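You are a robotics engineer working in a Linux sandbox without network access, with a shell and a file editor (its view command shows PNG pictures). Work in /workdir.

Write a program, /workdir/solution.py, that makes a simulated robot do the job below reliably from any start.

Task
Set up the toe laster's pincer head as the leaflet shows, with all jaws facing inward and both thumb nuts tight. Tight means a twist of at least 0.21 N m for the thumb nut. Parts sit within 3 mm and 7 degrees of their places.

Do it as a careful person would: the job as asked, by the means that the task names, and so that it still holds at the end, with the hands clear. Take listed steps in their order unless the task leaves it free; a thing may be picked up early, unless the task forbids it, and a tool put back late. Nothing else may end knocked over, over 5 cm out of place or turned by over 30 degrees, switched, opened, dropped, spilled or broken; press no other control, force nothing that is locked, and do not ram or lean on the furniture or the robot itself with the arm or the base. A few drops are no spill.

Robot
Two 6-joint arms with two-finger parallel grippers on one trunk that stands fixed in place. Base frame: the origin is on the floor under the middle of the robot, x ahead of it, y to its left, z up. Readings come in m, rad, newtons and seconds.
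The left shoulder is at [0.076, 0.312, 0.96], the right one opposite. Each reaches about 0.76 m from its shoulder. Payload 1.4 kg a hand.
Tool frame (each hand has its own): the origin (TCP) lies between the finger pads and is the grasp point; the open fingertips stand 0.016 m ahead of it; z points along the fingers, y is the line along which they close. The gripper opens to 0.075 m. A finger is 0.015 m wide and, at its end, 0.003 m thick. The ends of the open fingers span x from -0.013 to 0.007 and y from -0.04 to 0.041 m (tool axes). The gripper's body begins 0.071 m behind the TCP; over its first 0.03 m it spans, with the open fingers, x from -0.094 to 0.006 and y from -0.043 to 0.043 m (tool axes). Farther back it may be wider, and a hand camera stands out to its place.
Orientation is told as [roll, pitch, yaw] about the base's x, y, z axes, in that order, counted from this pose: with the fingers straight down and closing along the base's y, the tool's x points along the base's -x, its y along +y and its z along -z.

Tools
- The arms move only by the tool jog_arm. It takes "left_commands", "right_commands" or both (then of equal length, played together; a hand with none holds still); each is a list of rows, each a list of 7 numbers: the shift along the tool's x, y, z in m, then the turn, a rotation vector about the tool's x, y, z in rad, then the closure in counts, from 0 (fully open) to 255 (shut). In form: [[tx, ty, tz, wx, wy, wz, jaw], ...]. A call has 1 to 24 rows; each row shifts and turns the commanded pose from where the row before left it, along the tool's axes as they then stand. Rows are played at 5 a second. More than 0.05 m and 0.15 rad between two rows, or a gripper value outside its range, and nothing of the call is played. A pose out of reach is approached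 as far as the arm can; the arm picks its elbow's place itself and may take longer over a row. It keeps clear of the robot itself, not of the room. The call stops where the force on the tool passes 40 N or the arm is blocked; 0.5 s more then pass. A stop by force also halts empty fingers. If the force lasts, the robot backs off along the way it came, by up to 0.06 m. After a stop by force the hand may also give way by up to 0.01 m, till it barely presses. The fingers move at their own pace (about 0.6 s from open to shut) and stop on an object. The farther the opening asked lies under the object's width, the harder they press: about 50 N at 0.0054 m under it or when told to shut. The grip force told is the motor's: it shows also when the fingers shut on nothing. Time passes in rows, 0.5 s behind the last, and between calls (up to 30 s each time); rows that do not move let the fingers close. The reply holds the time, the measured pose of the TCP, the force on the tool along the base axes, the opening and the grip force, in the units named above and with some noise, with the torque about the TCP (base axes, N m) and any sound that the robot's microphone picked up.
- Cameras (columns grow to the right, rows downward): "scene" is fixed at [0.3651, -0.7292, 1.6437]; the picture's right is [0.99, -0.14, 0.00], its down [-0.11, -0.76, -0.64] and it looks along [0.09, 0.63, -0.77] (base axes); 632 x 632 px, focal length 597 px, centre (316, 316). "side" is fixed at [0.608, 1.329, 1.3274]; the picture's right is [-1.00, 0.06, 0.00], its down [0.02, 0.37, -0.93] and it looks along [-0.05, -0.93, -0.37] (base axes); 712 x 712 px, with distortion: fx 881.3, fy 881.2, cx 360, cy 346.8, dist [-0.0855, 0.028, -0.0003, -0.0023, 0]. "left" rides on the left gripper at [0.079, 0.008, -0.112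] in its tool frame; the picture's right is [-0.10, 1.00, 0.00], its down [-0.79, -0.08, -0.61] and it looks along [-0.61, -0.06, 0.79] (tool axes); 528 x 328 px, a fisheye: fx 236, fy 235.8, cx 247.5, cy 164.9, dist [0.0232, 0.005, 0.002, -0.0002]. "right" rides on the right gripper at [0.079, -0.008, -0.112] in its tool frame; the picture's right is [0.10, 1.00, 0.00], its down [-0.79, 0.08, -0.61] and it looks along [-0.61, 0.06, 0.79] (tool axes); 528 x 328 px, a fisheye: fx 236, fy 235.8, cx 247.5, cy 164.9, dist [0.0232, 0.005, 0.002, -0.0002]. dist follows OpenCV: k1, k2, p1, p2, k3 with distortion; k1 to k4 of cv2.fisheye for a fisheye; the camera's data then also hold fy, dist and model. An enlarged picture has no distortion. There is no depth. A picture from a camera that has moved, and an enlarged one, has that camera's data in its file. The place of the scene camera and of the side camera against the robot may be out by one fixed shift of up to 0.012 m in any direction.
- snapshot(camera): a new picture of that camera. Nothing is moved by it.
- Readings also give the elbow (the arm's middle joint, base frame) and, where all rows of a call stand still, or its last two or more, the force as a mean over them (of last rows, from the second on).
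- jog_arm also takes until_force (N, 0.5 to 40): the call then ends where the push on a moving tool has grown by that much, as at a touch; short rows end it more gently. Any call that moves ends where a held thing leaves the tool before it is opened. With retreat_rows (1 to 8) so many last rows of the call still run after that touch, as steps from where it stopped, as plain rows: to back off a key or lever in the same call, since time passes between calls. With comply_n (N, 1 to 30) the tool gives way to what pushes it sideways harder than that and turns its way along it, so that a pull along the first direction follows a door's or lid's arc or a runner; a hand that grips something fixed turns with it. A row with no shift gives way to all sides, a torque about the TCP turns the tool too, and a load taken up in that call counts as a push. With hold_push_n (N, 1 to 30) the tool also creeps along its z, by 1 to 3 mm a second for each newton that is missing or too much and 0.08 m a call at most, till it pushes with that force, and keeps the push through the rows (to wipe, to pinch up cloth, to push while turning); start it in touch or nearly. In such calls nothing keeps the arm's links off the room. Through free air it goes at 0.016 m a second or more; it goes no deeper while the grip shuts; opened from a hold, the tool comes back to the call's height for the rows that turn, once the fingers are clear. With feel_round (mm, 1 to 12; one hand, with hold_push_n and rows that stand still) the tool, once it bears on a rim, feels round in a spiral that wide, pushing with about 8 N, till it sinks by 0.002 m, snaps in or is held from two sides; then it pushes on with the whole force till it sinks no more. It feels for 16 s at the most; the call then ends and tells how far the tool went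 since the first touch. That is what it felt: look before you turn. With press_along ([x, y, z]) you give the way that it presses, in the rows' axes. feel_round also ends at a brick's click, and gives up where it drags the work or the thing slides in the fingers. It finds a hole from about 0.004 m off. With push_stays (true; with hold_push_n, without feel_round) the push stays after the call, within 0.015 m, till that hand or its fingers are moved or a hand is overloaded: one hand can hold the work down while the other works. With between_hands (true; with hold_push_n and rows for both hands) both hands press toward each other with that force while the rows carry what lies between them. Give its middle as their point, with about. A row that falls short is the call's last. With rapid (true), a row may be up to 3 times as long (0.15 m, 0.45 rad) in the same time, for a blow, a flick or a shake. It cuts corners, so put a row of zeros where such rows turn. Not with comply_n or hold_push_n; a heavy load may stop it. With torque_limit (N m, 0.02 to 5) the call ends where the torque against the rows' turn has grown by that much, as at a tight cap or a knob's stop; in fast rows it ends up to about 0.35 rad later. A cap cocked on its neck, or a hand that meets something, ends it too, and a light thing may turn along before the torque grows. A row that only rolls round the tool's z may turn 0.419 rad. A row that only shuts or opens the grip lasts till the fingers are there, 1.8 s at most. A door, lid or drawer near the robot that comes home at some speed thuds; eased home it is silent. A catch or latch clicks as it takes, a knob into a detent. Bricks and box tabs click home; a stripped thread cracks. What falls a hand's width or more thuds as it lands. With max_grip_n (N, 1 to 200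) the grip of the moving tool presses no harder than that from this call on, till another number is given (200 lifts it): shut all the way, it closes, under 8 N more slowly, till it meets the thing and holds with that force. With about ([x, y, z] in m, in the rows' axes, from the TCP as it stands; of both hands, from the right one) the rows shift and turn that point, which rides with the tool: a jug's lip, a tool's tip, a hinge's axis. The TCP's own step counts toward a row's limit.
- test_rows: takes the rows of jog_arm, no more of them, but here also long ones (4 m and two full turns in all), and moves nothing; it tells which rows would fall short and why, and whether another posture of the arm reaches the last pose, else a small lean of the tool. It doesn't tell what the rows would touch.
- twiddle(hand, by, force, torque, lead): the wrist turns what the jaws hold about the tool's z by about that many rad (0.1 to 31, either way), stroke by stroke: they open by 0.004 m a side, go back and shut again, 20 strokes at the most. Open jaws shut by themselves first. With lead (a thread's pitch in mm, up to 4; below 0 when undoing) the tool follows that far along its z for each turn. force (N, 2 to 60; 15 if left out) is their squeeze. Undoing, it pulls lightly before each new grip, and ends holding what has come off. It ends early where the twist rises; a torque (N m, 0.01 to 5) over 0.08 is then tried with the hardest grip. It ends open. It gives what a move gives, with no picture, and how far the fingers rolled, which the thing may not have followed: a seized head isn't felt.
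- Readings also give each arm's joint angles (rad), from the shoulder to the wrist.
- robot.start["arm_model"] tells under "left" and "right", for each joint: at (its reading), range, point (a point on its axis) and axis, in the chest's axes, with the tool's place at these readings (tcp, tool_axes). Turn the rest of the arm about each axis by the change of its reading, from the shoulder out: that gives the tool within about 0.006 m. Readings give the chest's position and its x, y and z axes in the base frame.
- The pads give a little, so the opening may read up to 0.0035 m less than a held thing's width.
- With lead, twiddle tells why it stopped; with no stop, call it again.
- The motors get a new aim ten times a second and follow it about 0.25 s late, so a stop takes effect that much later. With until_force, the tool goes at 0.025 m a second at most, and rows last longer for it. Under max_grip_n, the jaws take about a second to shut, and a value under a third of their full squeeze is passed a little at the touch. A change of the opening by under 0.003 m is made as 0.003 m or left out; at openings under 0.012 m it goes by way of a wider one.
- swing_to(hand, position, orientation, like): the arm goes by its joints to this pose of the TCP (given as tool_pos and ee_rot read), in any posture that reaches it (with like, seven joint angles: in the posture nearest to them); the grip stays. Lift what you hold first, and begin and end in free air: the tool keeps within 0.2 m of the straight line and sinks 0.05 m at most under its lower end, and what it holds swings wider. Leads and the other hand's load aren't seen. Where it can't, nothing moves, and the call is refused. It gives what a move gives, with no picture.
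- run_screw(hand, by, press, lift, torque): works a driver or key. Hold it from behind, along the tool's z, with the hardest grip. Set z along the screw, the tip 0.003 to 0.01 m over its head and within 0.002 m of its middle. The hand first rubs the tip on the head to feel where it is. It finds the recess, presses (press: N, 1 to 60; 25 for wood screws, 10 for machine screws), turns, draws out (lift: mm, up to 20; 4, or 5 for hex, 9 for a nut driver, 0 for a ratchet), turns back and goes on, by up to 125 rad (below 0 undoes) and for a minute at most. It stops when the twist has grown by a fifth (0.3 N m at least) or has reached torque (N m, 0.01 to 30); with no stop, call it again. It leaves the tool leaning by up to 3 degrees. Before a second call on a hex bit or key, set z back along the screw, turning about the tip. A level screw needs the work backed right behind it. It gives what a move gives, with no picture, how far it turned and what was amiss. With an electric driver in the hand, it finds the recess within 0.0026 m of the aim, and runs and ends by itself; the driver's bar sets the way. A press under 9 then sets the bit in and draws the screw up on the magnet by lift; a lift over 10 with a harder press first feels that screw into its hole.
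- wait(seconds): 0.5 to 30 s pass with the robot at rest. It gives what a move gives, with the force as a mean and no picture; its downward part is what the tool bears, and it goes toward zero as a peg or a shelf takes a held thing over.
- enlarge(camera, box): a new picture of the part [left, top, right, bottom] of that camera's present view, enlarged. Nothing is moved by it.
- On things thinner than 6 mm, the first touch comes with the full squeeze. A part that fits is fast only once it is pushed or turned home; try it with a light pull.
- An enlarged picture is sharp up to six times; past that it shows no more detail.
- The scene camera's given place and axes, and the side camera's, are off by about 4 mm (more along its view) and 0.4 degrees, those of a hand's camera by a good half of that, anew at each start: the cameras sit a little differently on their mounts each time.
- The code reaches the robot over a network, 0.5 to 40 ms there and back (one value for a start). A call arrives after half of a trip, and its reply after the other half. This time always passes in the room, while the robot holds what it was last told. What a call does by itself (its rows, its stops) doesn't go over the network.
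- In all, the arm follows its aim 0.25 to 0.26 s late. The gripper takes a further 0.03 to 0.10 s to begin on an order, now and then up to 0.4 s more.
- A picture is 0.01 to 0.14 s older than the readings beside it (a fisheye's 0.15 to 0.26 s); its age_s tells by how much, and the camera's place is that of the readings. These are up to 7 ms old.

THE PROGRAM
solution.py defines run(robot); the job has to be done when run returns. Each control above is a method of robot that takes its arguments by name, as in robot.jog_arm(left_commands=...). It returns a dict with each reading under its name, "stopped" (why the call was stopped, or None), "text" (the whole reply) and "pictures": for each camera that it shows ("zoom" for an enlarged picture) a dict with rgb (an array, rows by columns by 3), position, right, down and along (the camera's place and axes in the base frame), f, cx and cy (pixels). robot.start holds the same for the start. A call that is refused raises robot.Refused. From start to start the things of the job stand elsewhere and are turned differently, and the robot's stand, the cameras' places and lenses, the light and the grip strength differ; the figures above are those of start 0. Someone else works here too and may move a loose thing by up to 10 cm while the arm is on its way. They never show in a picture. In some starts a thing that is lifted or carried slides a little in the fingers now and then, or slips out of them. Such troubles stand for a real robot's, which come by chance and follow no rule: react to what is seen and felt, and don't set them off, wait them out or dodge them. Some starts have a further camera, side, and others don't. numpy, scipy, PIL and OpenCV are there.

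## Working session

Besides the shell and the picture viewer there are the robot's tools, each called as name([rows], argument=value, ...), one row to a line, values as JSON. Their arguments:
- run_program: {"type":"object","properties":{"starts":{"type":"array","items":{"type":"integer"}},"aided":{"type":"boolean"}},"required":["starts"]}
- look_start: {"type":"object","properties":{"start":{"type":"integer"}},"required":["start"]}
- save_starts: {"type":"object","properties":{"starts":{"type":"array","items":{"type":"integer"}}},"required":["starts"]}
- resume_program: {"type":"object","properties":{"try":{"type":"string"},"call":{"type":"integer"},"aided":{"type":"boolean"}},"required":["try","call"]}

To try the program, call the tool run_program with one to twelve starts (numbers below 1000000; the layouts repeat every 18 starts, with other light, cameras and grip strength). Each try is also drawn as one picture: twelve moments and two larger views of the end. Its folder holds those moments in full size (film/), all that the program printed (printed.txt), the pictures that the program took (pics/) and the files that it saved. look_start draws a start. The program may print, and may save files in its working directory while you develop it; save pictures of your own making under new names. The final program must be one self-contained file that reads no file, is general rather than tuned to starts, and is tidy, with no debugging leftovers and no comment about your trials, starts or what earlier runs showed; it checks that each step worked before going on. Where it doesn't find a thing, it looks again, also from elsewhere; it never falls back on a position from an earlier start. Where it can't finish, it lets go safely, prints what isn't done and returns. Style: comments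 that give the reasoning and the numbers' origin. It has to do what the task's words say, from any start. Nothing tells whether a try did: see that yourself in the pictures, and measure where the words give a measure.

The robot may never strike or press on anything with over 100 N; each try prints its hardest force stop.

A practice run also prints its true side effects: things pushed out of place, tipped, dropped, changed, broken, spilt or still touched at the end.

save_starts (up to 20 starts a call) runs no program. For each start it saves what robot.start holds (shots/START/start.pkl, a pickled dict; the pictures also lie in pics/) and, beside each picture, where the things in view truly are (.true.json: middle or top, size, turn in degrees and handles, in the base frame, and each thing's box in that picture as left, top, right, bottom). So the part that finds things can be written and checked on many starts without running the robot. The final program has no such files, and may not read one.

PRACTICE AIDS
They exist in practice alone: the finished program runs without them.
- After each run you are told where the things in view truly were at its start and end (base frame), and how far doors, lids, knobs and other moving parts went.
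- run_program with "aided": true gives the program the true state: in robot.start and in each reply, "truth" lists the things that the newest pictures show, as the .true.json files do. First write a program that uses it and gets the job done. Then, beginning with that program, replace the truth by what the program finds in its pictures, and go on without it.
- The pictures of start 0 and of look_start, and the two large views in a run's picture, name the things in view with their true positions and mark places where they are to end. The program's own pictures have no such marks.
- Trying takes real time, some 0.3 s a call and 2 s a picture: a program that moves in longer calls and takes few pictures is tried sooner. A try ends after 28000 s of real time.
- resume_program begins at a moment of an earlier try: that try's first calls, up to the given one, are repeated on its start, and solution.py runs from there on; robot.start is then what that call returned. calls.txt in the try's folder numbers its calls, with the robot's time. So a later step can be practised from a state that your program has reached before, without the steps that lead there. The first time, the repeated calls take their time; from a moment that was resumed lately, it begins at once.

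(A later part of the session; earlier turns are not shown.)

run_program(starts=[324,325,326,327,328,329,330,331,332], aided=false)

```text
start 324: the program ran to its end; ended at 1981 s after 1190 calls; force stops 0; side effects: none; picture: runs/050_start324/film.png
truly, at the start (base frame, m): toe pincer middle [0.388, -0.402, 0.777], turned 126.0 degrees; corner pincer middle [0.544, 0.252, 0.777], turned 136.0 degrees; corner pincer middle [0.473, -0.481, 0.777], turned -93.0 degrees; side pincer middle [0.423, 0.332, 0.783], turned -99.0 degrees; side pincer middle [0.458, -0.225, 0.783], turned -94.0 degrees; side pincer middle [0.408, 0.241, 0.783], turned -99.0 degrees; side pincer middle [0.401, 0.196, 0.783], turned -99.0 degrees; insole pad middle [0.422, 0.058, 0.75], turned -10.0 degrees; last guide middle [0.41, -0.112, 0.759], turned -101.0 degrees; wiper plate middle [0.674, 0.415, 0.745], turned 38.0 degrees; wiper plate middle [0.651, -0.369, 0.745], turned 51.0 degrees; thumb nut middle [0.598, 0.1, 0.748], turned -54.0 degrees; thumb nut middle [0.624, -0.226, 0.748], turned -2.0 degrees; pincer holder middle [0.459, -0.28, 0.75], turned -94.0 degrees; pincer holder middle [0.417, 0.263, 0.75], turned -99.0 degrees
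truly, at the end (base frame, m): toe pincer middle [0.649, -0.05, 0.789], turned -90.0 degrees; corner pincer middle [0.632, -0.016, 0.789], turned -43.0 degrees; corner pincer middle [0.632, -0.084, 0.789], turned -137.0 degrees; side pincer middle [0.554, 0.003, 0.789], turned 11.0 degrees; side pincer middle [0.596, 0.002, 0.789], turned -13.0 degrees; side pincer middle [0.554, -0.104, 0.789], turned 171.0 degrees; side pincer middle [0.595, -0.103, 0.789], turned -167.0 degrees; insole pad middle [0.585, -0.05, 0.8], turned -90.0 degrees; last guide middle [0.49, -0.05, 0.799], turned -90.0 degrees; wiper plate middle [0.615, 0.02, 0.833], turned -90.0 degrees; wiper plate middle [0.615, -0.12, 0.833], turned 90.0 degrees; thumb nut middle [0.547, -0.162, 0.846], turned 139.0 degrees; thumb nut middle [0.547, 0.062, 0.846], turned -10.0 degrees
Setback: the toe pincer did not come up.
Setback: the corner pincer did not get over its place.
Setback: the left arm was held up.
Setback: the left arm was held up.
Setback: the right arm was held up.
The head is set up and both thumb nuts are tight.

start 325: the program ran to its end; ended at 1431 s after 873 calls; force stops 0; side effects: none; picture: runs/050_start325/film.png
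truly, at the start (base frame, m): toe pincer middle [0.394, -0.17, 0.777], turned -94.0 degrees; corner pincer middle [0.205, 0.14, 0.777], turned -112.0 degrees; corner pincer middle [0.446, -0.18, 0.777], turned 50.0 degrees; side pincer middle [0.246, 0.344, 0.783], turned -90.0 degrees; side pincer middle [0.214, -0.2, 0.783], turned -82.0 degrees; side pincer middle [0.246, 0.252, 0.783], turned -90.0 degrees; side pincer middle [0.246, 0.206, 0.783], turned -90.0 degrees; insole pad middle [0.322, 0.493, 0.75], turned -126.0 degrees; last guide middle [0.216, -0.025, 0.759], turned -169.0 degrees; wiper plate middle [0.471, 0.366, 0.745], turned 170.0 degrees; wiper plate middle [0.44, -0.364, 0.745], turned 92.0 degrees; thumb nut middle [0.399, 0.163, 0.748], turned 20.0 degrees; thumb nut middle [0.51, -0.168, 0.748], turned -86.0 degrees; pincer holder middle [0.25, 0.275, 0.75], turned -90.0 degrees; pincer holder middle [0.226, -0.254, 0.75], turned -82.0 degrees
truly, at the end (base frame, m): toe pincer middle [0.449, 0.0, 0.789], turned -89.0 degrees; corner pincer middle [0.432, 0.034, 0.789], turned -43.0 degrees; corner pincer middle [0.432, -0.035, 0.789], turned -138.0 degrees; side pincer middle [0.395, 0.053, 0.789], turned -12.0 degrees; side pincer middle [0.355, 0.054, 0.789], turned 10.0 degrees; side pincer middle [0.355, -0.054, 0.789], turned 169.0 degrees; side pincer middle [0.395, -0.053, 0.789], turned -167.0 degrees; insole pad middle [0.385, 0.0, 0.8], turned -90.0 degrees; last guide middle [0.29, 0.0, 0.799], turned -90.0 degrees; wiper plate middle [0.416, 0.07, 0.833], turned -90.0 degrees; wiper plate middle [0.415, -0.07, 0.833], turned 90.0 degrees; thumb nut middle [0.347, 0.112, 0.846], turned -14.0 degrees; thumb nut middle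 [0.347, -0.112, 0.846], turned -4.0 degrees; pincer holder middle [0.25, 0.275, 0.75], turned -90.0 degrees; pincer holder middle [0.226, -0.254, 0.75], turned -82.0 degrees
Setback: the insole pad did not come up.
The head is set up and both thumb nuts are tight.

start 326: the program ran to its end; ended at 1926 s after 1185 calls; force stops 0; side effects: none; picture: runs/050_start326/film.png
truly, at the start (base frame, m): toe pincer middle [0.569, -0.534, 0.777], turned 112.0 degrees; corner pincer middle [0.602, 0.08, 0.777], turned -134.0 degrees; corner pincer middle [0.29, -0.235, 0.777], turned 66.0 degrees; side pincer middle [0.352, 0.215, 0.783], turned -101.0 degrees; side pincer middle [0.379, -0.336, 0.783], turned -97.0 degrees; side pincer middle [0.334, 0.125, 0.783], turned -101.0 degrees; side pincer middle [0.325, 0.08, 0.783], turned -101.0 degrees; insole pad middle [0.45, 0.099, 0.75], turned -155.0 degrees; last guide middle [0.475, -0.29, 0.759], turned -4.0 degrees; wiper plate middle [0.513, 0.276, 0.745], turned -86.0 degrees; wiper plate middle [0.524, -0.418, 0.745], turned 89.0 degrees; thumb nut middle [0.669, 0.101, 0.748], turned 101.0 degrees; thumb nut middle [0.331, -0.118, 0.748], turned -131.0 degrees; pincer holder middle [0.343, 0.147, 0.75], turned -101.0 degrees; pincer holder middle [0.376, -0.391, 0.75], turned -97.0 degrees
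truly, at the end (base frame, m): toe pincer middle [0.548, -0.1, 0.789], turned -90.0 degrees; corner pincer middle [0.532, -0.134, 0.789], turned -138.0 degrees; corner pincer middle [0.532, -0.065, 0.789], turned -42.0 degrees; side pincer middle [0.454, -0.154, 0.789], turned 169.0 degrees; side pincer middle [0.496, -0.047, 0.789], turned -13.0 degrees; side pincer middle [0.455, -0.046, 0.789], turned 10.0 degrees; side pincer middle [0.496, -0.153, 0.789], turned -168.0 degrees; insole pad middle [0.485, -0.1, 0.8], turned -93.0 degrees; last guide middle [0.39, -0.1, 0.799], turned -90.0 degrees; wiper plate middle [0.514, -0.03, 0.833], turned -90.0 degrees; wiper plate middle [0.515, -0.171, 0.833], turned 90.0 degrees; thumb nut middle [0.447, -0.212, 0.846], turned 31.0 degrees; thumb nut middle [0.447, 0.012, 0.846], turned -116.0 degrees
Setback: the right arm was held up.
Setback: the wiper plate has slid too far in the fingers.
Setback: the wiper plate is not where it was.
The head is set up and both thumb nuts are tight.

start 327: the program ran to its end; ended at 1390 s after 814 calls; force stops 0; side effects: none; picture: runs/050_start327/film.png
truly, at the start (base frame, m): toe pincer middle [0.317, -0.395, 0.777], turned 139.0 degrees; corner pincer middle [0.289, 0.331, 0.777], turned -159.0 degrees; corner pincer middle [0.45, -0.272, 0.777], turned 61.0 degrees; side pincer middle [0.258, 0.139, 0.783], turned -113.0 degrees; side pincer middle [0.204, -0.329, 0.783], turned -76.0 degrees; side pincer middle [0.222, 0.054, 0.783], turned -113.0 degrees; side pincer middle [0.204, 0.012, 0.783], turned -113.0 degrees; insole pad middle [0.383, 0.091, 0.75], turned -168.0 degrees; last guide middle [0.322, -0.452, 0.759], turned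 -179.0 degrees; wiper plate middle [0.476, 0.255, 0.745], turned 84.0 degrees; wiper plate middle [0.512, -0.444, 0.745], turned 98.0 degrees; thumb nut middle [0.554, 0.08, 0.748], turned 169.0 degrees; thumb nut middle [0.507, -0.334, 0.748], turned 67.0 degrees; pincer holder middle [0.235, 0.073, 0.75], turned -113.0 degrees; pincer holder middle [0.221, -0.381, 0.75], turned -76.0 degrees
truly, at the end (base frame, m): toe pincer middle [0.448, -0.1, 0.789], turned -90.0 degrees; corner pincer middle [0.432, -0.135, 0.789], turned -137.0 degrees; corner pincer middle [0.432, -0.066, 0.789], turned -43.0 degrees; side pincer middle [0.395, -0.153, 0.789], turned -167.0 degrees; side pincer middle [0.354, -0.154, 0.789], turned 169.0 degrees; side pincer middle [0.396, -0.047, 0.789], turned -13.0 degrees; side pincer middle [0.354, -0.046, 0.789], turned 10.0 degrees; insole pad middle [0.385, -0.1, 0.8], turned -92.0 degrees; last guide middle [0.29, -0.1, 0.799], turned -90.0 degrees; wiper plate middle [0.416, -0.03, 0.833], turned -90.0 degrees; wiper plate middle [0.415, -0.17, 0.833], turned 90.0 degrees; thumb nut middle [0.347, -0.212, 0.846], turned 147.0 degrees; thumb nut middle [0.347, 0.012, 0.846], turned 177.0 degrees; pincer holder middle [0.222, -0.381, 0.75], turned -77.0 degrees
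The head is set up and both thumb nuts are tight.

start 328: the program ran to its end; ended at 3292 s after 1472 calls; force stops 0; side effects: none; picture: runs/050_start328/film.png
truly, at the start (base frame, m): toe pincer middle [0.243, -0.545, 0.777], turned 136.0 degrees; corner pincer middle [0.264, 0.114, 0.777], turned -132.0 degrees; corner pincer middle [0.213, -0.148, 0.777], turned 88.0 degrees; side pincer middle [0.336, 0.26, 0.783], turned -90.0 degrees; side pincer middle [0.256, -0.339, 0.783], turned -81.0 degrees; side pincer middle [0.337, 0.168, 0.783], turned -90.0 degrees; side pincer middle [0.337, 0.122, 0.783], turned -90.0 degrees; insole pad middle [0.418, 0.012, 0.75], turned 116.0 degrees; last guide middle [0.527, -0.331, 0.759], turned 103.0 degrees; wiper plate middle [0.583, 0.152, 0.745], turned -135.0 degrees; wiper plate middle [0.465, -0.502, 0.745], turned 79.0 degrees; thumb nut middle [0.57, -0.146, 0.748], turned 10.0 degrees; thumb nut middle [0.191, -0.48, 0.748], turned 0.0 degrees; pincer holder middle [0.269, -0.393, 0.75], turned -81.0 degrees; pincer holder middle [0.341, 0.191, 0.75], turned -90.0 degrees
truly, at the end (base frame, m): toe pincer middle [0.449, -0.15, 0.789], turned -90.0 degrees; corner pincer middle [0.432, -0.116, 0.789], turned -44.0 degrees; corner pincer middle [0.432, -0.185, 0.789], turned -137.0 degrees; side pincer middle [0.354, -0.203, 0.789], turned 170.0 degrees; side pincer middle [0.396, -0.097, 0.789], turned -13.0 degrees; side pincer middle [0.355, -0.096, 0.789], turned 10.0 degrees; side pincer middle [0.396, -0.203, 0.789], turned -167.0 degrees; insole pad middle [0.385, -0.15, 0.8], turned -90.0 degrees; last guide middle [0.29, -0.15, 0.799], turned -90.0 degrees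; wiper plate middle [0.415, -0.08, 0.833], turned -90.0 degrees; wiper plate middle [0.415, -0.22, 0.833], turned 90.0 degrees; thumb nut middle [0.379, -0.42, 0.748], turned -112.0 degrees; thumb nut middle [0.347, -0.038, 0.846], turned 132.0 degrees; pincer holder middle [0.269, -0.393, 0.75], turned -81.0 degrees
Setback: the corner pincer did not come up.
Setback: the wiper plate is not where it was.
Setback: the fingers missed the thumb nut.
Setback: the right arm was held up.
Not done: thumb nut.

start 329: the program ran to its end; ended at 1440 s after 845 calls; force stops 0; side effects: none; picture: runs/050_start329/film.png
truly, at the start (base frame, m): toe pincer middle [0.309, -0.224, 0.777], turned -58.0 degrees; corner pincer middle [0.465, 0.298, 0.777], turned 146.0 degrees; corner pincer middle [0.36, -0.437, 0.777], turned 40.0 degrees; side pincer middle [0.221, 0.323, 0.783], turned -85.0 degrees; side pincer middle [0.27, -0.263, 0.783], turned -89.0 degrees; side pincer middle [0.23, 0.232, 0.783], turned -85.0 degrees; side pincer middle [0.234, 0.186, 0.783], turned -85.0 degrees; insole pad middle [0.428, 0.17, 0.75], turned 79.0 degrees; last guide middle [0.232, -0.483, 0.759], turned 79.0 degrees; wiper plate middle [0.365, 0.365, 0.745], turned 173.0 degrees; wiper plate middle [0.506, -0.315, 0.745], turned 96.0 degrees; thumb nut middle [0.443, 0.232, 0.748], turned -90.0 degrees; thumb nut middle [0.201, -0.33, 0.748], turned 71.0 degrees; pincer holder middle [0.232, 0.255, 0.75], turned -85.0 degrees; pincer holder middle [0.276, -0.318, 0.75], turned -89.0 degrees; leaflet middle [0.66, 0.028, 0.873], turned -93.0 degrees
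truly, at the end (base frame, m): toe pincer middle [0.448, -0.05, 0.789], turned -90.0 degrees; corner pincer middle [0.433, -0.084, 0.789], turned -137.0 degrees; corner pincer middle [0.432, -0.016, 0.789], turned -43.0 degrees; side pincer middle [0.354, -0.104, 0.789], turned 170.0 degrees; side pincer middle [0.396, 0.003, 0.789], turned -13.0 degrees; side pincer middle [0.355, 0.004, 0.789], turned 12.0 degrees; side pincer middle [0.395, -0.103, 0.789], turned -167.0 degrees; insole pad middle [0.385, -0.05, 0.8], turned -91.0 degrees; last guide middle [0.29, -0.05, 0.799], turned -90.0 degrees; wiper plate middle [0.415, 0.02, 0.833], turned -90.0 degrees; wiper plate middle [0.415, -0.12, 0.833], turned 90.0 degrees; thumb nut middle [0.347, 0.062, 0.846], turned -101.0 degrees; thumb nut middle [0.347, -0.162, 0.846], turned 143.0 degrees; pincer holder middle [0.275, -0.319, 0.75], turned -88.0 degrees; pincer holder middle [0.232, 0.255, 0.75], turned -85.0 degrees
Setback: the side pincer lies otherwise than was thought.
The head is set up and both thumb nuts are tight.

start 330: the program ran to its end; ended at 1634 s after 1002 calls; force stops 0; side effects: none; picture: runs/050_start330/film.png
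truly, at the start (base frame, m): toe pincer middle [0.431, -0.367, 0.777], turned -175.0 degrees; corner pincer middle [0.62, 0.032, 0.777], turned -117.0 degrees; corner pincer middle [0.521, -0.361, 0.777], turned -93.0 degrees; side pincer middle [0.342, 0.239, 0.783], turned -75.0 degrees; side pincer middle [0.33, -0.369, 0.783], turned -93.0 degrees; side pincer middle [0.365, 0.15, 0.783], turned -75.0 degrees; side pincer middle [0.377, 0.106, 0.783], turned -75.0 degrees; insole pad middle [0.469, 0.011, 0.75], turned 88.0 degrees; last guide middle [0.429, -0.617, 0.759], turned -88.0 degrees; wiper plate middle [0.6, 0.178, 0.745], turned -173.0 degrees; wiper plate middle [0.522, -0.498, 0.745], turned 88.0 degrees; thumb nut middle [0.687, -0.097, 0.748], turned -123.0 degrees; thumb nut middle [0.341, -0.141, 0.748], turned -38.0 degrees; pincer holder middle [0.364, 0.174, 0.75], turned -75.0 degrees; pincer holder middle [0.332, -0.425, 0.75], turned -93.0 degrees
truly, at the end (base frame, m): toe pincer middle [0.548, -0.15, 0.789], turned -90.0 degrees; corner pincer middle [0.532, -0.185, 0.789], turned -137.0 degrees; corner pincer middle [0.532, -0.116, 0.789], turned -43.0 degrees; side pincer middle [0.455, -0.204, 0.789], turned 169.0 degrees; side pincer middle [0.496, -0.097, 0.789], turned -13.0 degrees; side pincer middle [0.455, -0.096, 0.789], turned 11.0 degrees; side pincer middle [0.495, -0.203, 0.789], turned -167.0 degrees; insole pad middle [0.485, -0.15, 0.8], turned -90.0 degrees; last guide middle [0.39, -0.15, 0.799], turned -90.0 degrees; wiper plate middle [0.515, -0.08, 0.833], turned -90.0 degrees; wiper plate middle [0.515, -0.22, 0.833], turned 90.0 degrees; thumb nut middle [0.447, -0.038, 0.846], turned -27.0 degrees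; thumb nut middle [0.447, -0.262, 0.846], turned -100.0 degrees; pincer holder middle [0.331, -0.425, 0.75], turned -93.0 degrees
Setback: the left arm was held up.
The head is set up and both thumb nuts are tight.

start 331: the program ran to its end; ended at 1580 s after 909 calls; force stops 0; side effects: none; picture: runs/050_start331/film.png
truly, at the start (base frame, m): toe pincer middle [0.604, -0.353, 0.777], turned 80.0 degrees; corner pincer middle [0.477, 0.107, 0.777], turned -45.0 degrees; corner pincer middle [0.299, -0.454, 0.76], turned 166.0 degrees; side pincer middle [0.306, 0.201, 0.783], turned -92.0 degrees; side pincer middle [0.288, -0.298, 0.783], turned -74.0 degrees; side pincer middle [0.303, 0.109, 0.783], turned -92.0 degrees; side pincer middle [0.301, 0.063, 0.783], turned -92.0 degrees; insole pad middle [0.584, 0.1, 0.75], turned -2.0 degrees; last guide middle [0.636, -0.211, 0.759], turned 67.0 degrees; wiper plate middle [0.383, 0.399, 0.745], turned 100.0 degrees; wiper plate middle [0.542, -0.443, 0.745], turned 84.0 degrees; thumb nut middle [0.283, -0.075, 0.748], turned -60.0 degrees; thumb nut middle [0.628, -0.116, 0.748], turned -86.0 degrees; pincer holder middle [0.308, 0.132, 0.75], turned -92.0 degrees; pincer holder middle [0.307, -0.35, 0.75], turned -74.0 degrees
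truly, at the end (base frame, m): toe pincer middle [0.499, -0.1, 0.789], turned -90.0 degrees; corner pincer middle [0.482, -0.066, 0.789], turned -43.0 degrees; corner pincer middle [0.482, -0.135, 0.789], turned -137.0 degrees; side pincer middle [0.404, -0.154, 0.789], turned 169.0 degrees; side pincer middle [0.445, -0.047, 0.789], turned -13.0 degrees; side pincer middle [0.405, -0.046, 0.789], turned 10.0 degrees; side pincer middle [0.445, -0.153, 0.789], turned -167.0 degrees; insole pad middle [0.435, -0.1, 0.8], turned -93.0 degrees; last guide middle [0.34, -0.1, 0.799], turned -90.0 degrees; wiper plate middle [0.465, -0.03, 0.833], turned -90.0 degrees; wiper plate middle [0.465, -0.17, 0.833], turned 90.0 degrees; thumb nut middle [0.397, 0.012, 0.846], turned 147.0 degrees; thumb nut middle [0.397, -0.212, 0.846], turned -153.0 degrees; pincer holder middle [0.307, -0.35, 0.75], turned -74.0 degrees
Setback: the left arm was held up.
Setback: the fingers missed the thumb nut.
The head is set up and both thumb nuts are tight.

start 332: the program ran to its end; ended at 1585 s after 914 calls; force stops 0; side effects: none; picture: runs/050_start332/film.png
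truly, at the start (base frame, m): toe pincer middle [0.37, -0.253, 0.777], turned -60.0 degrees; corner pincer middle [0.318, 0.332, 0.777], turned 136.0 degrees; corner pincer middle [0.476, -0.251, 0.777], turned -44.0 degrees; side pincer middle [0.247, 0.224, 0.783], turned -80.0 degrees; side pincer middle [0.293, -0.364, 0.783], turned -87.0 degrees; side pincer middle [0.262, 0.134, 0.783], turned -80.0 degrees; side pincer middle [0.27, 0.088, 0.783], turned -80.0 degrees; insole pad middle [0.505, 0.092, 0.75], turned 45.0 degrees; last guide middle [0.462, -0.569, 0.759], turned 118.0 degrees; wiper plate middle [0.457, 0.319, 0.745], turned 98.0 degrees; wiper plate middle [0.52, -0.377, 0.745], turned 110.0 degrees; thumb nut middle [0.365, 0.09, 0.748], turned 148.0 degrees; thumb nut middle [0.247, -0.163, 0.748], turned 170.0 degrees; pincer holder middle [0.263, 0.157, 0.75], turned -80.0 degrees; pincer holder middle [0.3, -0.419, 0.75], turned -87.0 degrees
truly, at the end (base frame, m): toe pincer middle [0.498, -0.1, 0.789], turned -90.0 degrees; corner pincer middle [0.482, -0.065, 0.789], turned -43.0 degrees; corner pincer middle [0.483, -0.134, 0.789], turned -137.0 degrees; side pincer middle [0.405, -0.154, 0.789], turned 169.0 degrees; side pincer middle [0.446, -0.153, 0.789], turned -167.0 degrees; side pincer middle [0.446, -0.047, 0.789], turned -13.0 degrees; side pincer middle [0.405, -0.046, 0.789], turned 10.0 degrees; insole pad middle [0.435, -0.1, 0.8], turned -90.0 degrees; last guide middle [0.34, -0.1, 0.799], turned -90.0 degrees; wiper plate middle [0.465, -0.029, 0.833], turned -90.0 degrees; wiper plate middle [0.466, -0.17, 0.833], turned 90.0 degrees; thumb nut middle [0.397, 0.012, 0.846], turned -8.0 degrees; thumb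 nut middle [0.397, -0.212, 0.846], turned 2.0 degrees; pincer holder middle [0.3, -0.419, 0.75], turned -87.0 degrees
The head is set up and both thumb nuts are tight.
```

```bash
cd /workdir/runs/050_start328; cat printed.txt; wc -l calls.txt; tail -n 5 calls.txt | cut -c1-250; ls pics | wc -l; ls film
```

```text
Setback: the corner pincer did not come up.
Setback: the wiper plate is not where it was.
Setback: the fingers missed the thumb nut.
Setback: the right arm was held up.
Not done: thumb nut.
1472 calls.txt
1468 3284.5 s jog_arm
1469 3284.5 s enlarge
1470 3284.6 s enlarge
1471 3290.8 s jog_arm
1472 3291.6 s jog_arm
622
00_0s.png
01_90s.png
02_149s.png
03_296s.png
04_463s.png
05_794s.png
06_979s.png
07_1353s.png
08_1727s.png
09_2427s.png
10_2861s.png
11_3292s.png
```

View /workdir/runs/050_start328/film.png

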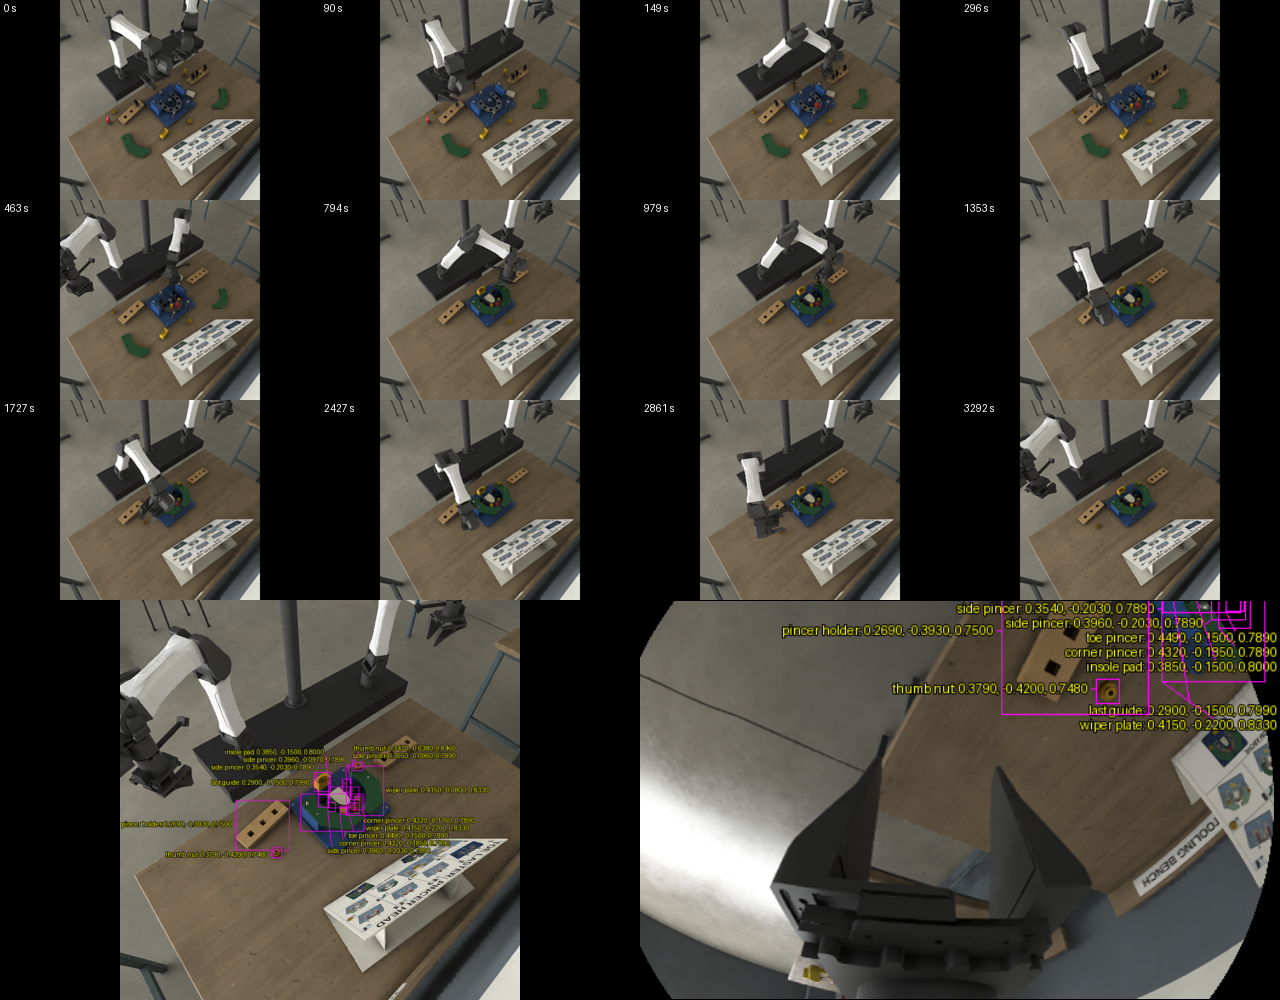

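```bash
cd /workdir/runs/050_start328; python3 - <<'E'
L=[l.split() for l in open('calls.txt')]
# compress from call 780
out=[];prev=None
for l in L:
    n=int(l[0]);t=float(l[1]);c=l[3]
    if t<950: continue
    s={'jog_arm':'j','enlarge':'e','snapshot':'s','swing_to':'W','twiddle':'T','wait':'w','test_rows':'t'}.get(c,c)
    if prev is not None and t-prev>12: out.append(f'\n[{n} {t:.0f}]')
    out.append(s); prev=t
print(''.join(out))
E
ls pics | tail -n 30 | tr '\n' ' '
```

```text
jjWWjjjjjjWjjjWjjjjjjjjjjjjjjjjjjjjjjjjjWjWWWjjjWjjjjjjjjjWjejjjejjWWWWWWWWjjjjeeeejjee
[722 1098]jWjjejjWWWWWWjje
[738 1151]jejWWjWjjjjejjWWWjjejwWjjeejee
[768 1220]jjejWWWWWjWjjjee
[784 1272]jjjeWjWWWWWjWjjjjee
[803 1330]jjeWjWWWWWWWjWjjjee
[822 1385]jjejWWWWWWWWWjWjjjjee
[843 1441]jjjeWjWWWWWWWjWjjjjee
[864 1505]jjeWjWWWWWWjWjjjee
[882 1558]jjejWWWWWWWjWjjjee
[900 1614]jjjeWjWWWWWWWWjWjjjee
[921 1671]jjejWWWWWjWjjjjee
[938 1727]jjjeWjWWWWWjWjjjee
[956 1785]jjejWWWWWWjWjjjjee
[974 1840]jjeWjWWWWWWWWjWjjjee
[994 1898]jjjeWjWWWWWjWjjjee
[1012 1955]jjejWWWWWWjWjjjjee
[1030 2010]jjjeWjWWWWWWWWjWjjjjee
[1052 2071]jjjeWjWWWWWWWWWjWjjjee
[1074 2129]jjejWWWWWjWjjjjee
[1091 2184]jjeWjWWWWWjWjjjee
[1108 2240]jjejWWWWWWWjWjjjjee
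[1127 2297]jjjeWjWWWWWWjWjjjee
[1146 2353]jjejWWWWWWjWjjjee
[1163 2409]jjjeWjWWWWWWWWjWjjjee
[1184 2466]jjejWWWWWjWjjjee
[1200 2521]jjejWWWWWWWWjWjjjee
[1219 2574]jjejWWWWWWjWjjjjee
[1237 2628]jjjeWjWWWWWWWjWjjjjee
[1258 2688]jjeWjWWWWWWWWjWjjjee
[1278 2742]jjjeWjWWWWWWWjWjjjee
[1298 2799]jjjeWjWWWWWWjWjjjjee
[1318 2862]jjeWjWWWWWjWjjjee
[1335 2915]jjejWWWWWjWjjjjee
[1352 2969]jjeWjWWWWWWWWWjWjjjee
[1373 3027]jjejWWWWWWjWjjjjee
[1391 3082]jjjeWjWWWWWWWjWjjjee
[1411 3139]jjjeWjWWWWWjWjjjjee
[1430 3200]jjeWjWWWWWWjWjjjjee
[1449 3257]jjjeWjWWWWWWWWWjWjjjeejj
902_zoom.json 902_zoom.png 907_zoom.json 907_zoom.png 923_zoom.json 923_zoom.png 924_zoom.json 924_zoom.png 927_zoom.json 927_zoom.png 942_zoom.json 942_zoom.png 943_zoom.json 943_zoom.png 946_zoom.json 946_zoom.png 960_zoom.json 960_zoom.png 961_zoom.json 961_zoom.png 966_zoom.json 966_zoom.png 982_zoom.json 982_zoom.png 983_zoom.json 983_zoom.png 986_zoom.json 986_zoom.png 999_zoom.json 999_zoom.png 
```

```bash
cd /workdir; sed -n 967,1138p solution.py
```

```text
# ================================================================ kinds of things

def ramp(x, zero, one):
    return np.clip((x - zero) / (one - zero), 0, 1)


# How much a pixel has a thing's colour, told against the bench so that a camera's cast drops out:
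# a is the logarithm of red over green, b of green over blue, and light of the brightness.
COLOURS = {
    'red': lambda a, b, light: ramp(a, 0.2, 0.45) * ramp(b, 0.25, 0.05),
    'yellow': lambda a, b, light: ramp(b, 0.15, 0.4) * ramp(a, -0.4, -0.25),
    'green': lambda a, b, light: ramp(a, -0.2, -0.35) * ramp(b, -0.25, -0.1),
    'cream': lambda a, b, light: (ramp(light, 0.15, 0.35) * ramp(a, 0, -0.06) * ramp(a, -0.3, -0.2)
                                  * ramp(b - 1.7 * a, -0.05, 0.05)),
    'wood': lambda a, b, light: ramp(a + b, 0.04, 0.11) * ramp(a + b, 0.4, 0.28) * ramp(light, -0.15, 0),
    'black': lambda a, b, light: ramp(light, -0.3, -0.6) * ramp(a, -0.4, -0.25) * ramp(b, 0.25, 0.1) * ramp(a + b, -0.8, -0.6),
    'white': lambda a, b, light: ramp(light, 0.1, 0.4) * ramp(b, -0.03, -0.12),
    'bench': lambda a, b, light: ramp(np.hypot(a, b), 0.1, 0.06),
    'blue': lambda a, b, light: ramp(a + b, -0.6, -0.9) * ramp(b, -0.3, -0.5),
}


class Kind:
    """pinches: where two opposite faces can be gripped, as (middle, axis, width in mm, dislike).
    turns: in how many turns about its z it looks and fits alike. weight: in N."""

    def __init__(self, name, solid, colour, weight=0, pinches=(), turns=1):
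        self.name, self.solid, self.colour = name, solid, colour
        self.weight, self.centre = weight, solid.skin(2).mean(0) if weight else None
        self.alike = np.array([level(0, 0, 0, 360 * k / turns) for k in range(turns)])
        self.grips = Grips(solid, pinches, (1,) if turns % 2 == 0 else (1, -1)) if pinches else None
        self.rests = resting_poses(solid) if pinches else [np.eye(4)]
        painted = np.vstack([p.corners for p in solid.prisms if p.painted])
        self.patch_middle = (painted.min(0) + painted.max(0)) / 2
        self.patch_area = ConvexHull(painted).area / 4      # the mean shadow of a convex body
        # All attitudes, some 20 degrees apart; a spiral spreads a hundred evenly over the sphere.
        up, around = np.linspace(0.99, -0.99, 100), 2.4 * np.arange(100)
        if turns > 2:
            up, around = np.cos(np.arange(10, 180, 12) * DEG), 0
        ups = np.c_[np.sqrt(1 - up ** 2) * np.cos(around), np.sqrt(1 - up ** 2) * np.sin(around), up]
        self.askew = self.turned([frame(swing_onto(u, EZ)) for u in ups], 20) if pinches else []

    def turned(self, rests, step):
        """These poses in all turns about the vertical that differ, `step` degrees apart."""
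        return [level(0, 0, 0, turn) @ T for T in rests
                for turn in np.arange(0, 360 / (len(self.alike) if abs(T[2, 2]) > 0.999 else 1), step)]


def resting_poses(solid):
    """The ways a solid can lie on a level top at height zero, upright first."""
    weight = solid.skin(2).mean(0)
    hull, poses, downs = ConvexHull(solid.corners), [np.eye(4)], [-EZ]
    planes = hull.equations
    for plane in planes[np.argsort(-(planes[:, :3] @ weight + planes[:, 3]))]:
        foot = weight - (plane[:3] @ weight + plane[3]) * plane[:3]
        if (planes[:, :3] @ foot + planes[:, 3]).max() < 1e-6 and (np.array(downs) @ plane[:3]).max() < np.cos(40 * DEG):
            downs.append(plane[:3])
            R = swing_onto(plane[:3], -EZ)
            poses.append(frame(R, [*(-R @ weight)[:2], -plane[3]]))
    return poses


SHAKY = 3      # the dislike of a grip by two edges: it will do to get a thing out of a corner, but not to seat it


class Grips:
    """All the ways to hold a solid: the tool's pose in its frame, the opening, and a dislike."""

    def __init__(self, solid, pinches, senses):
        # Where on the pads (tool x and z) the pinch lies. The nearer to their end at z = 16 mm, the less
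        # of them bears; only their very corners reach a flat thing on the bench at a slant.
        spots = [(-1, 2, 0), (-1, 8, 0.25), (0.5, 13, 0.7)]
        if np.ptp(solid.corners[:, 2]) < 18 * MM:
            spots += [(4.5, 14, 0.9), (-3.5, 14, 0.9)]
        skin, rows = solid.skin(2), []
        heights, backs = np.array(FINGER)[::-1, :2].T * MM
        for middle, axis, width, dislike in pinches:
            middle, axis = np.array(middle) * MM, unit(np.array(axis, float))
            down = unit(axis[2] * axis - EZ) if abs(axis[2]) < 0.9 else EX
            for y in np.outer(senses, axis):
                for pitch in np.arange(0, 360, 10) * DEG:
                    R = rot(y * pitch) @ np.array([np.cross(y, down), y, down]).T
                    for across, ahead, shallow in spots:
                        T = frame(R, middle - R @ np.array([across, 0, ahead]) * MM)
                        px, py, pz = apply(inv(T), skin).T
                        between = (pz < 18 * MM) & (px < 10 * MM) & (px > np.interp(pz, heights, backs) - 2 * MM)
                        palm = (pz < -50 * MM) & (px < 14 * MM) & (px > -101 * MM) & (abs(py) < 47 * MM)
                        camera = (pz < -100 * MM) & (px < 110 * MM) & (abs(py) < 26 * MM)
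                        if abs(py[between]).max() < (width / 2 + 1.5) * MM and not (palm | camera).any():
                            rows.append((T, width * MM, dislike + shallow))
        self.poses, self.widths, self.dislikes = (np.array(column) for column in zip(*rows))
        self.in_hand = np.zeros(len(rows), bool)

    def and_also(self, pose, width):
        more = copy.copy(self)
        more.poses, more.widths = np.vstack([self.poses, [pose]]), np.r_[self.widths, width]
        more.dislikes, more.in_hand = np.r_[self.dislikes, self.dislikes[self.widths == width].min()], np.r_[self.in_hand, True]
        return more


def pincer_kind(name, width, colour):
    lean = 21.5 * DEG   # the mean of the jaws' front and back faces
    return Kind(name, pincer_solid(width - 0.2), colour, 1.0,
                [((5, 0, 59), EY, width, 0), ((-1, 0, 59), EY, width, 0.3), ((0, 0, 38), EY, 16, 0.3),
                 ((0, 0, 38), EX, 17.6, 0.4), ((3.7, 0, 57), (np.cos(lean), 0, -np.sin(lean)), 17.5, 0.8)]
                + [((7.3, 0, 65), (21.5, s * width, 0), np.hypot(21.5, width), SHAKY) for s in (1, -1)])


HEAD = Kind('head', head_solid(), 'blue')
LEAFLET = Kind('leaflet', leaflet_solid(), 'white')
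TOE = pincer_kind('toe pincer', 26, 'red')
CORNER = pincer_kind('corner pincer', 20, 'yellow')
SIDE = pincer_kind('side pincer', 16, 'black')
PINCERS = TOE, CORNER, SIDE
PAD = Kind('insole pad', pad_solid(), 'cream', 0.6,
           [((-8, 0, 10), EY, 47.5, 0), ((-8, 0, 14), EY, 47.5, 0.2), ((-24, 0, 13), EY, 46.5, 0.4),
            ((10, 0, 15), EY, 46.7, 0.6), ((14, 0, 10), EZ, 20, 0)])
GUIDE = Kind('last guide', guide_solid(), 'yellow', 0.8,
             [((-2, 0, 24), EY, 54, 0), ((0, 0, 13), EX, 28, 0.2), ((0, 0, 10), EZ, 20, 0.5)])
PLATE = Kind('wiper plate', plate_solid(), 'green', 2.7,
             [((26, -8, 5), EY, 48, 0), ((112.5, -35.9, 5), (0.626, 0.78, 0), 50.3, 0.2)])
NUT = Kind('thumb nut', nut_solid(), 'yellow', 0.5, [((0, 0, 10.5), EY, 29.6, 0)], turns=72)
HOLDER = Kind('pincer holder', holder_solid(), 'wood', turns=2)
COLOUR_OF = {kind.solid: kind.colour for kind in (HEAD, LEAFLET, TOE, CORNER, SIDE, PAD, GUIDE, PLATE, NUT, HOLDER)}
IN_HOLDER = 6       # mm from the bench to the foot of a pincer in a holder


class Seat:
    """A part's place in the head's frame. Heights over it, in mm: depth, where the part first touches;
    entered, under which it has surely gone in; stands, where it is left when let go."""

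    def __init__(self, kind, pose, depth, entered, stands=0):
        self.kind, self.pose = kind, pose
        self.depth, self.entered, self.stands = depth * MM, entered * MM, stands * MM
        self.thing, self.tight = None, False

    @property
    def done(self):
        return self.thing is not None and (self.tight or self.kind is not NUT)

    def goal(self, head):
        """Where the part is to be let go."""
        return shifted(head @ self.pose, self.stands * EZ)

    def holds(self, pose):
        """Is that pose within the task's 3 mm and 7 degrees, less what the camera may err by? A nut may
        be anywhere along its stud until it is tight."""
        miss = min((gap(pose, self.pose @ turn, self.kind.solid.middle) for turn in self.kind.alike), key=lambda m: norm(m[3:]))
        if self.kind is NUT:
            miss[2], miss[5] = miss[2] if self.tight else max(miss[2] - self.stands, 0), 0
        return norm(miss[:3]) < 2.2 * MM and norm(miss[3:]) < 5.5 * DEG


def leaflet_steps():
    pincers = [Seat(kind, level(x, y, 12, turn + 180), 18, 13)
               for kind, (x, y, turn) in zip([TOE] + [CORNER] * 2 + [SIDE] * 4, SOCKETS)]
    turned_over = frame(np.diag([1.0, -1, -1]), (0, 0, 10 * MM))
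    # A plate meets its stud at 19 mm and its pin at 13; a nut goes 2 mm onto the stud before the thread bites.
    return (pincers + [Seat(PAD, level(-4, 0, 50), 13, 9), Seat(GUIDE, level(-95, 0, 40), 13, 9),
                       Seat(PLATE, level(-38, 112, 88), 19, 9), Seat(PLATE, level(-38, -112, 88) @ turned_over, 19, 9)]
            + [Seat(NUT, level(-38, y, 98), 9, 8.5, 7) for y in (112, -112)])


class Thing:
    def __init__(self, kind, pose):
        self.kind, self.pose, self.seat = kind, pose, None

    @property
    def middle(self):
        return apply(self.pose, self.kind.solid.middle)
```

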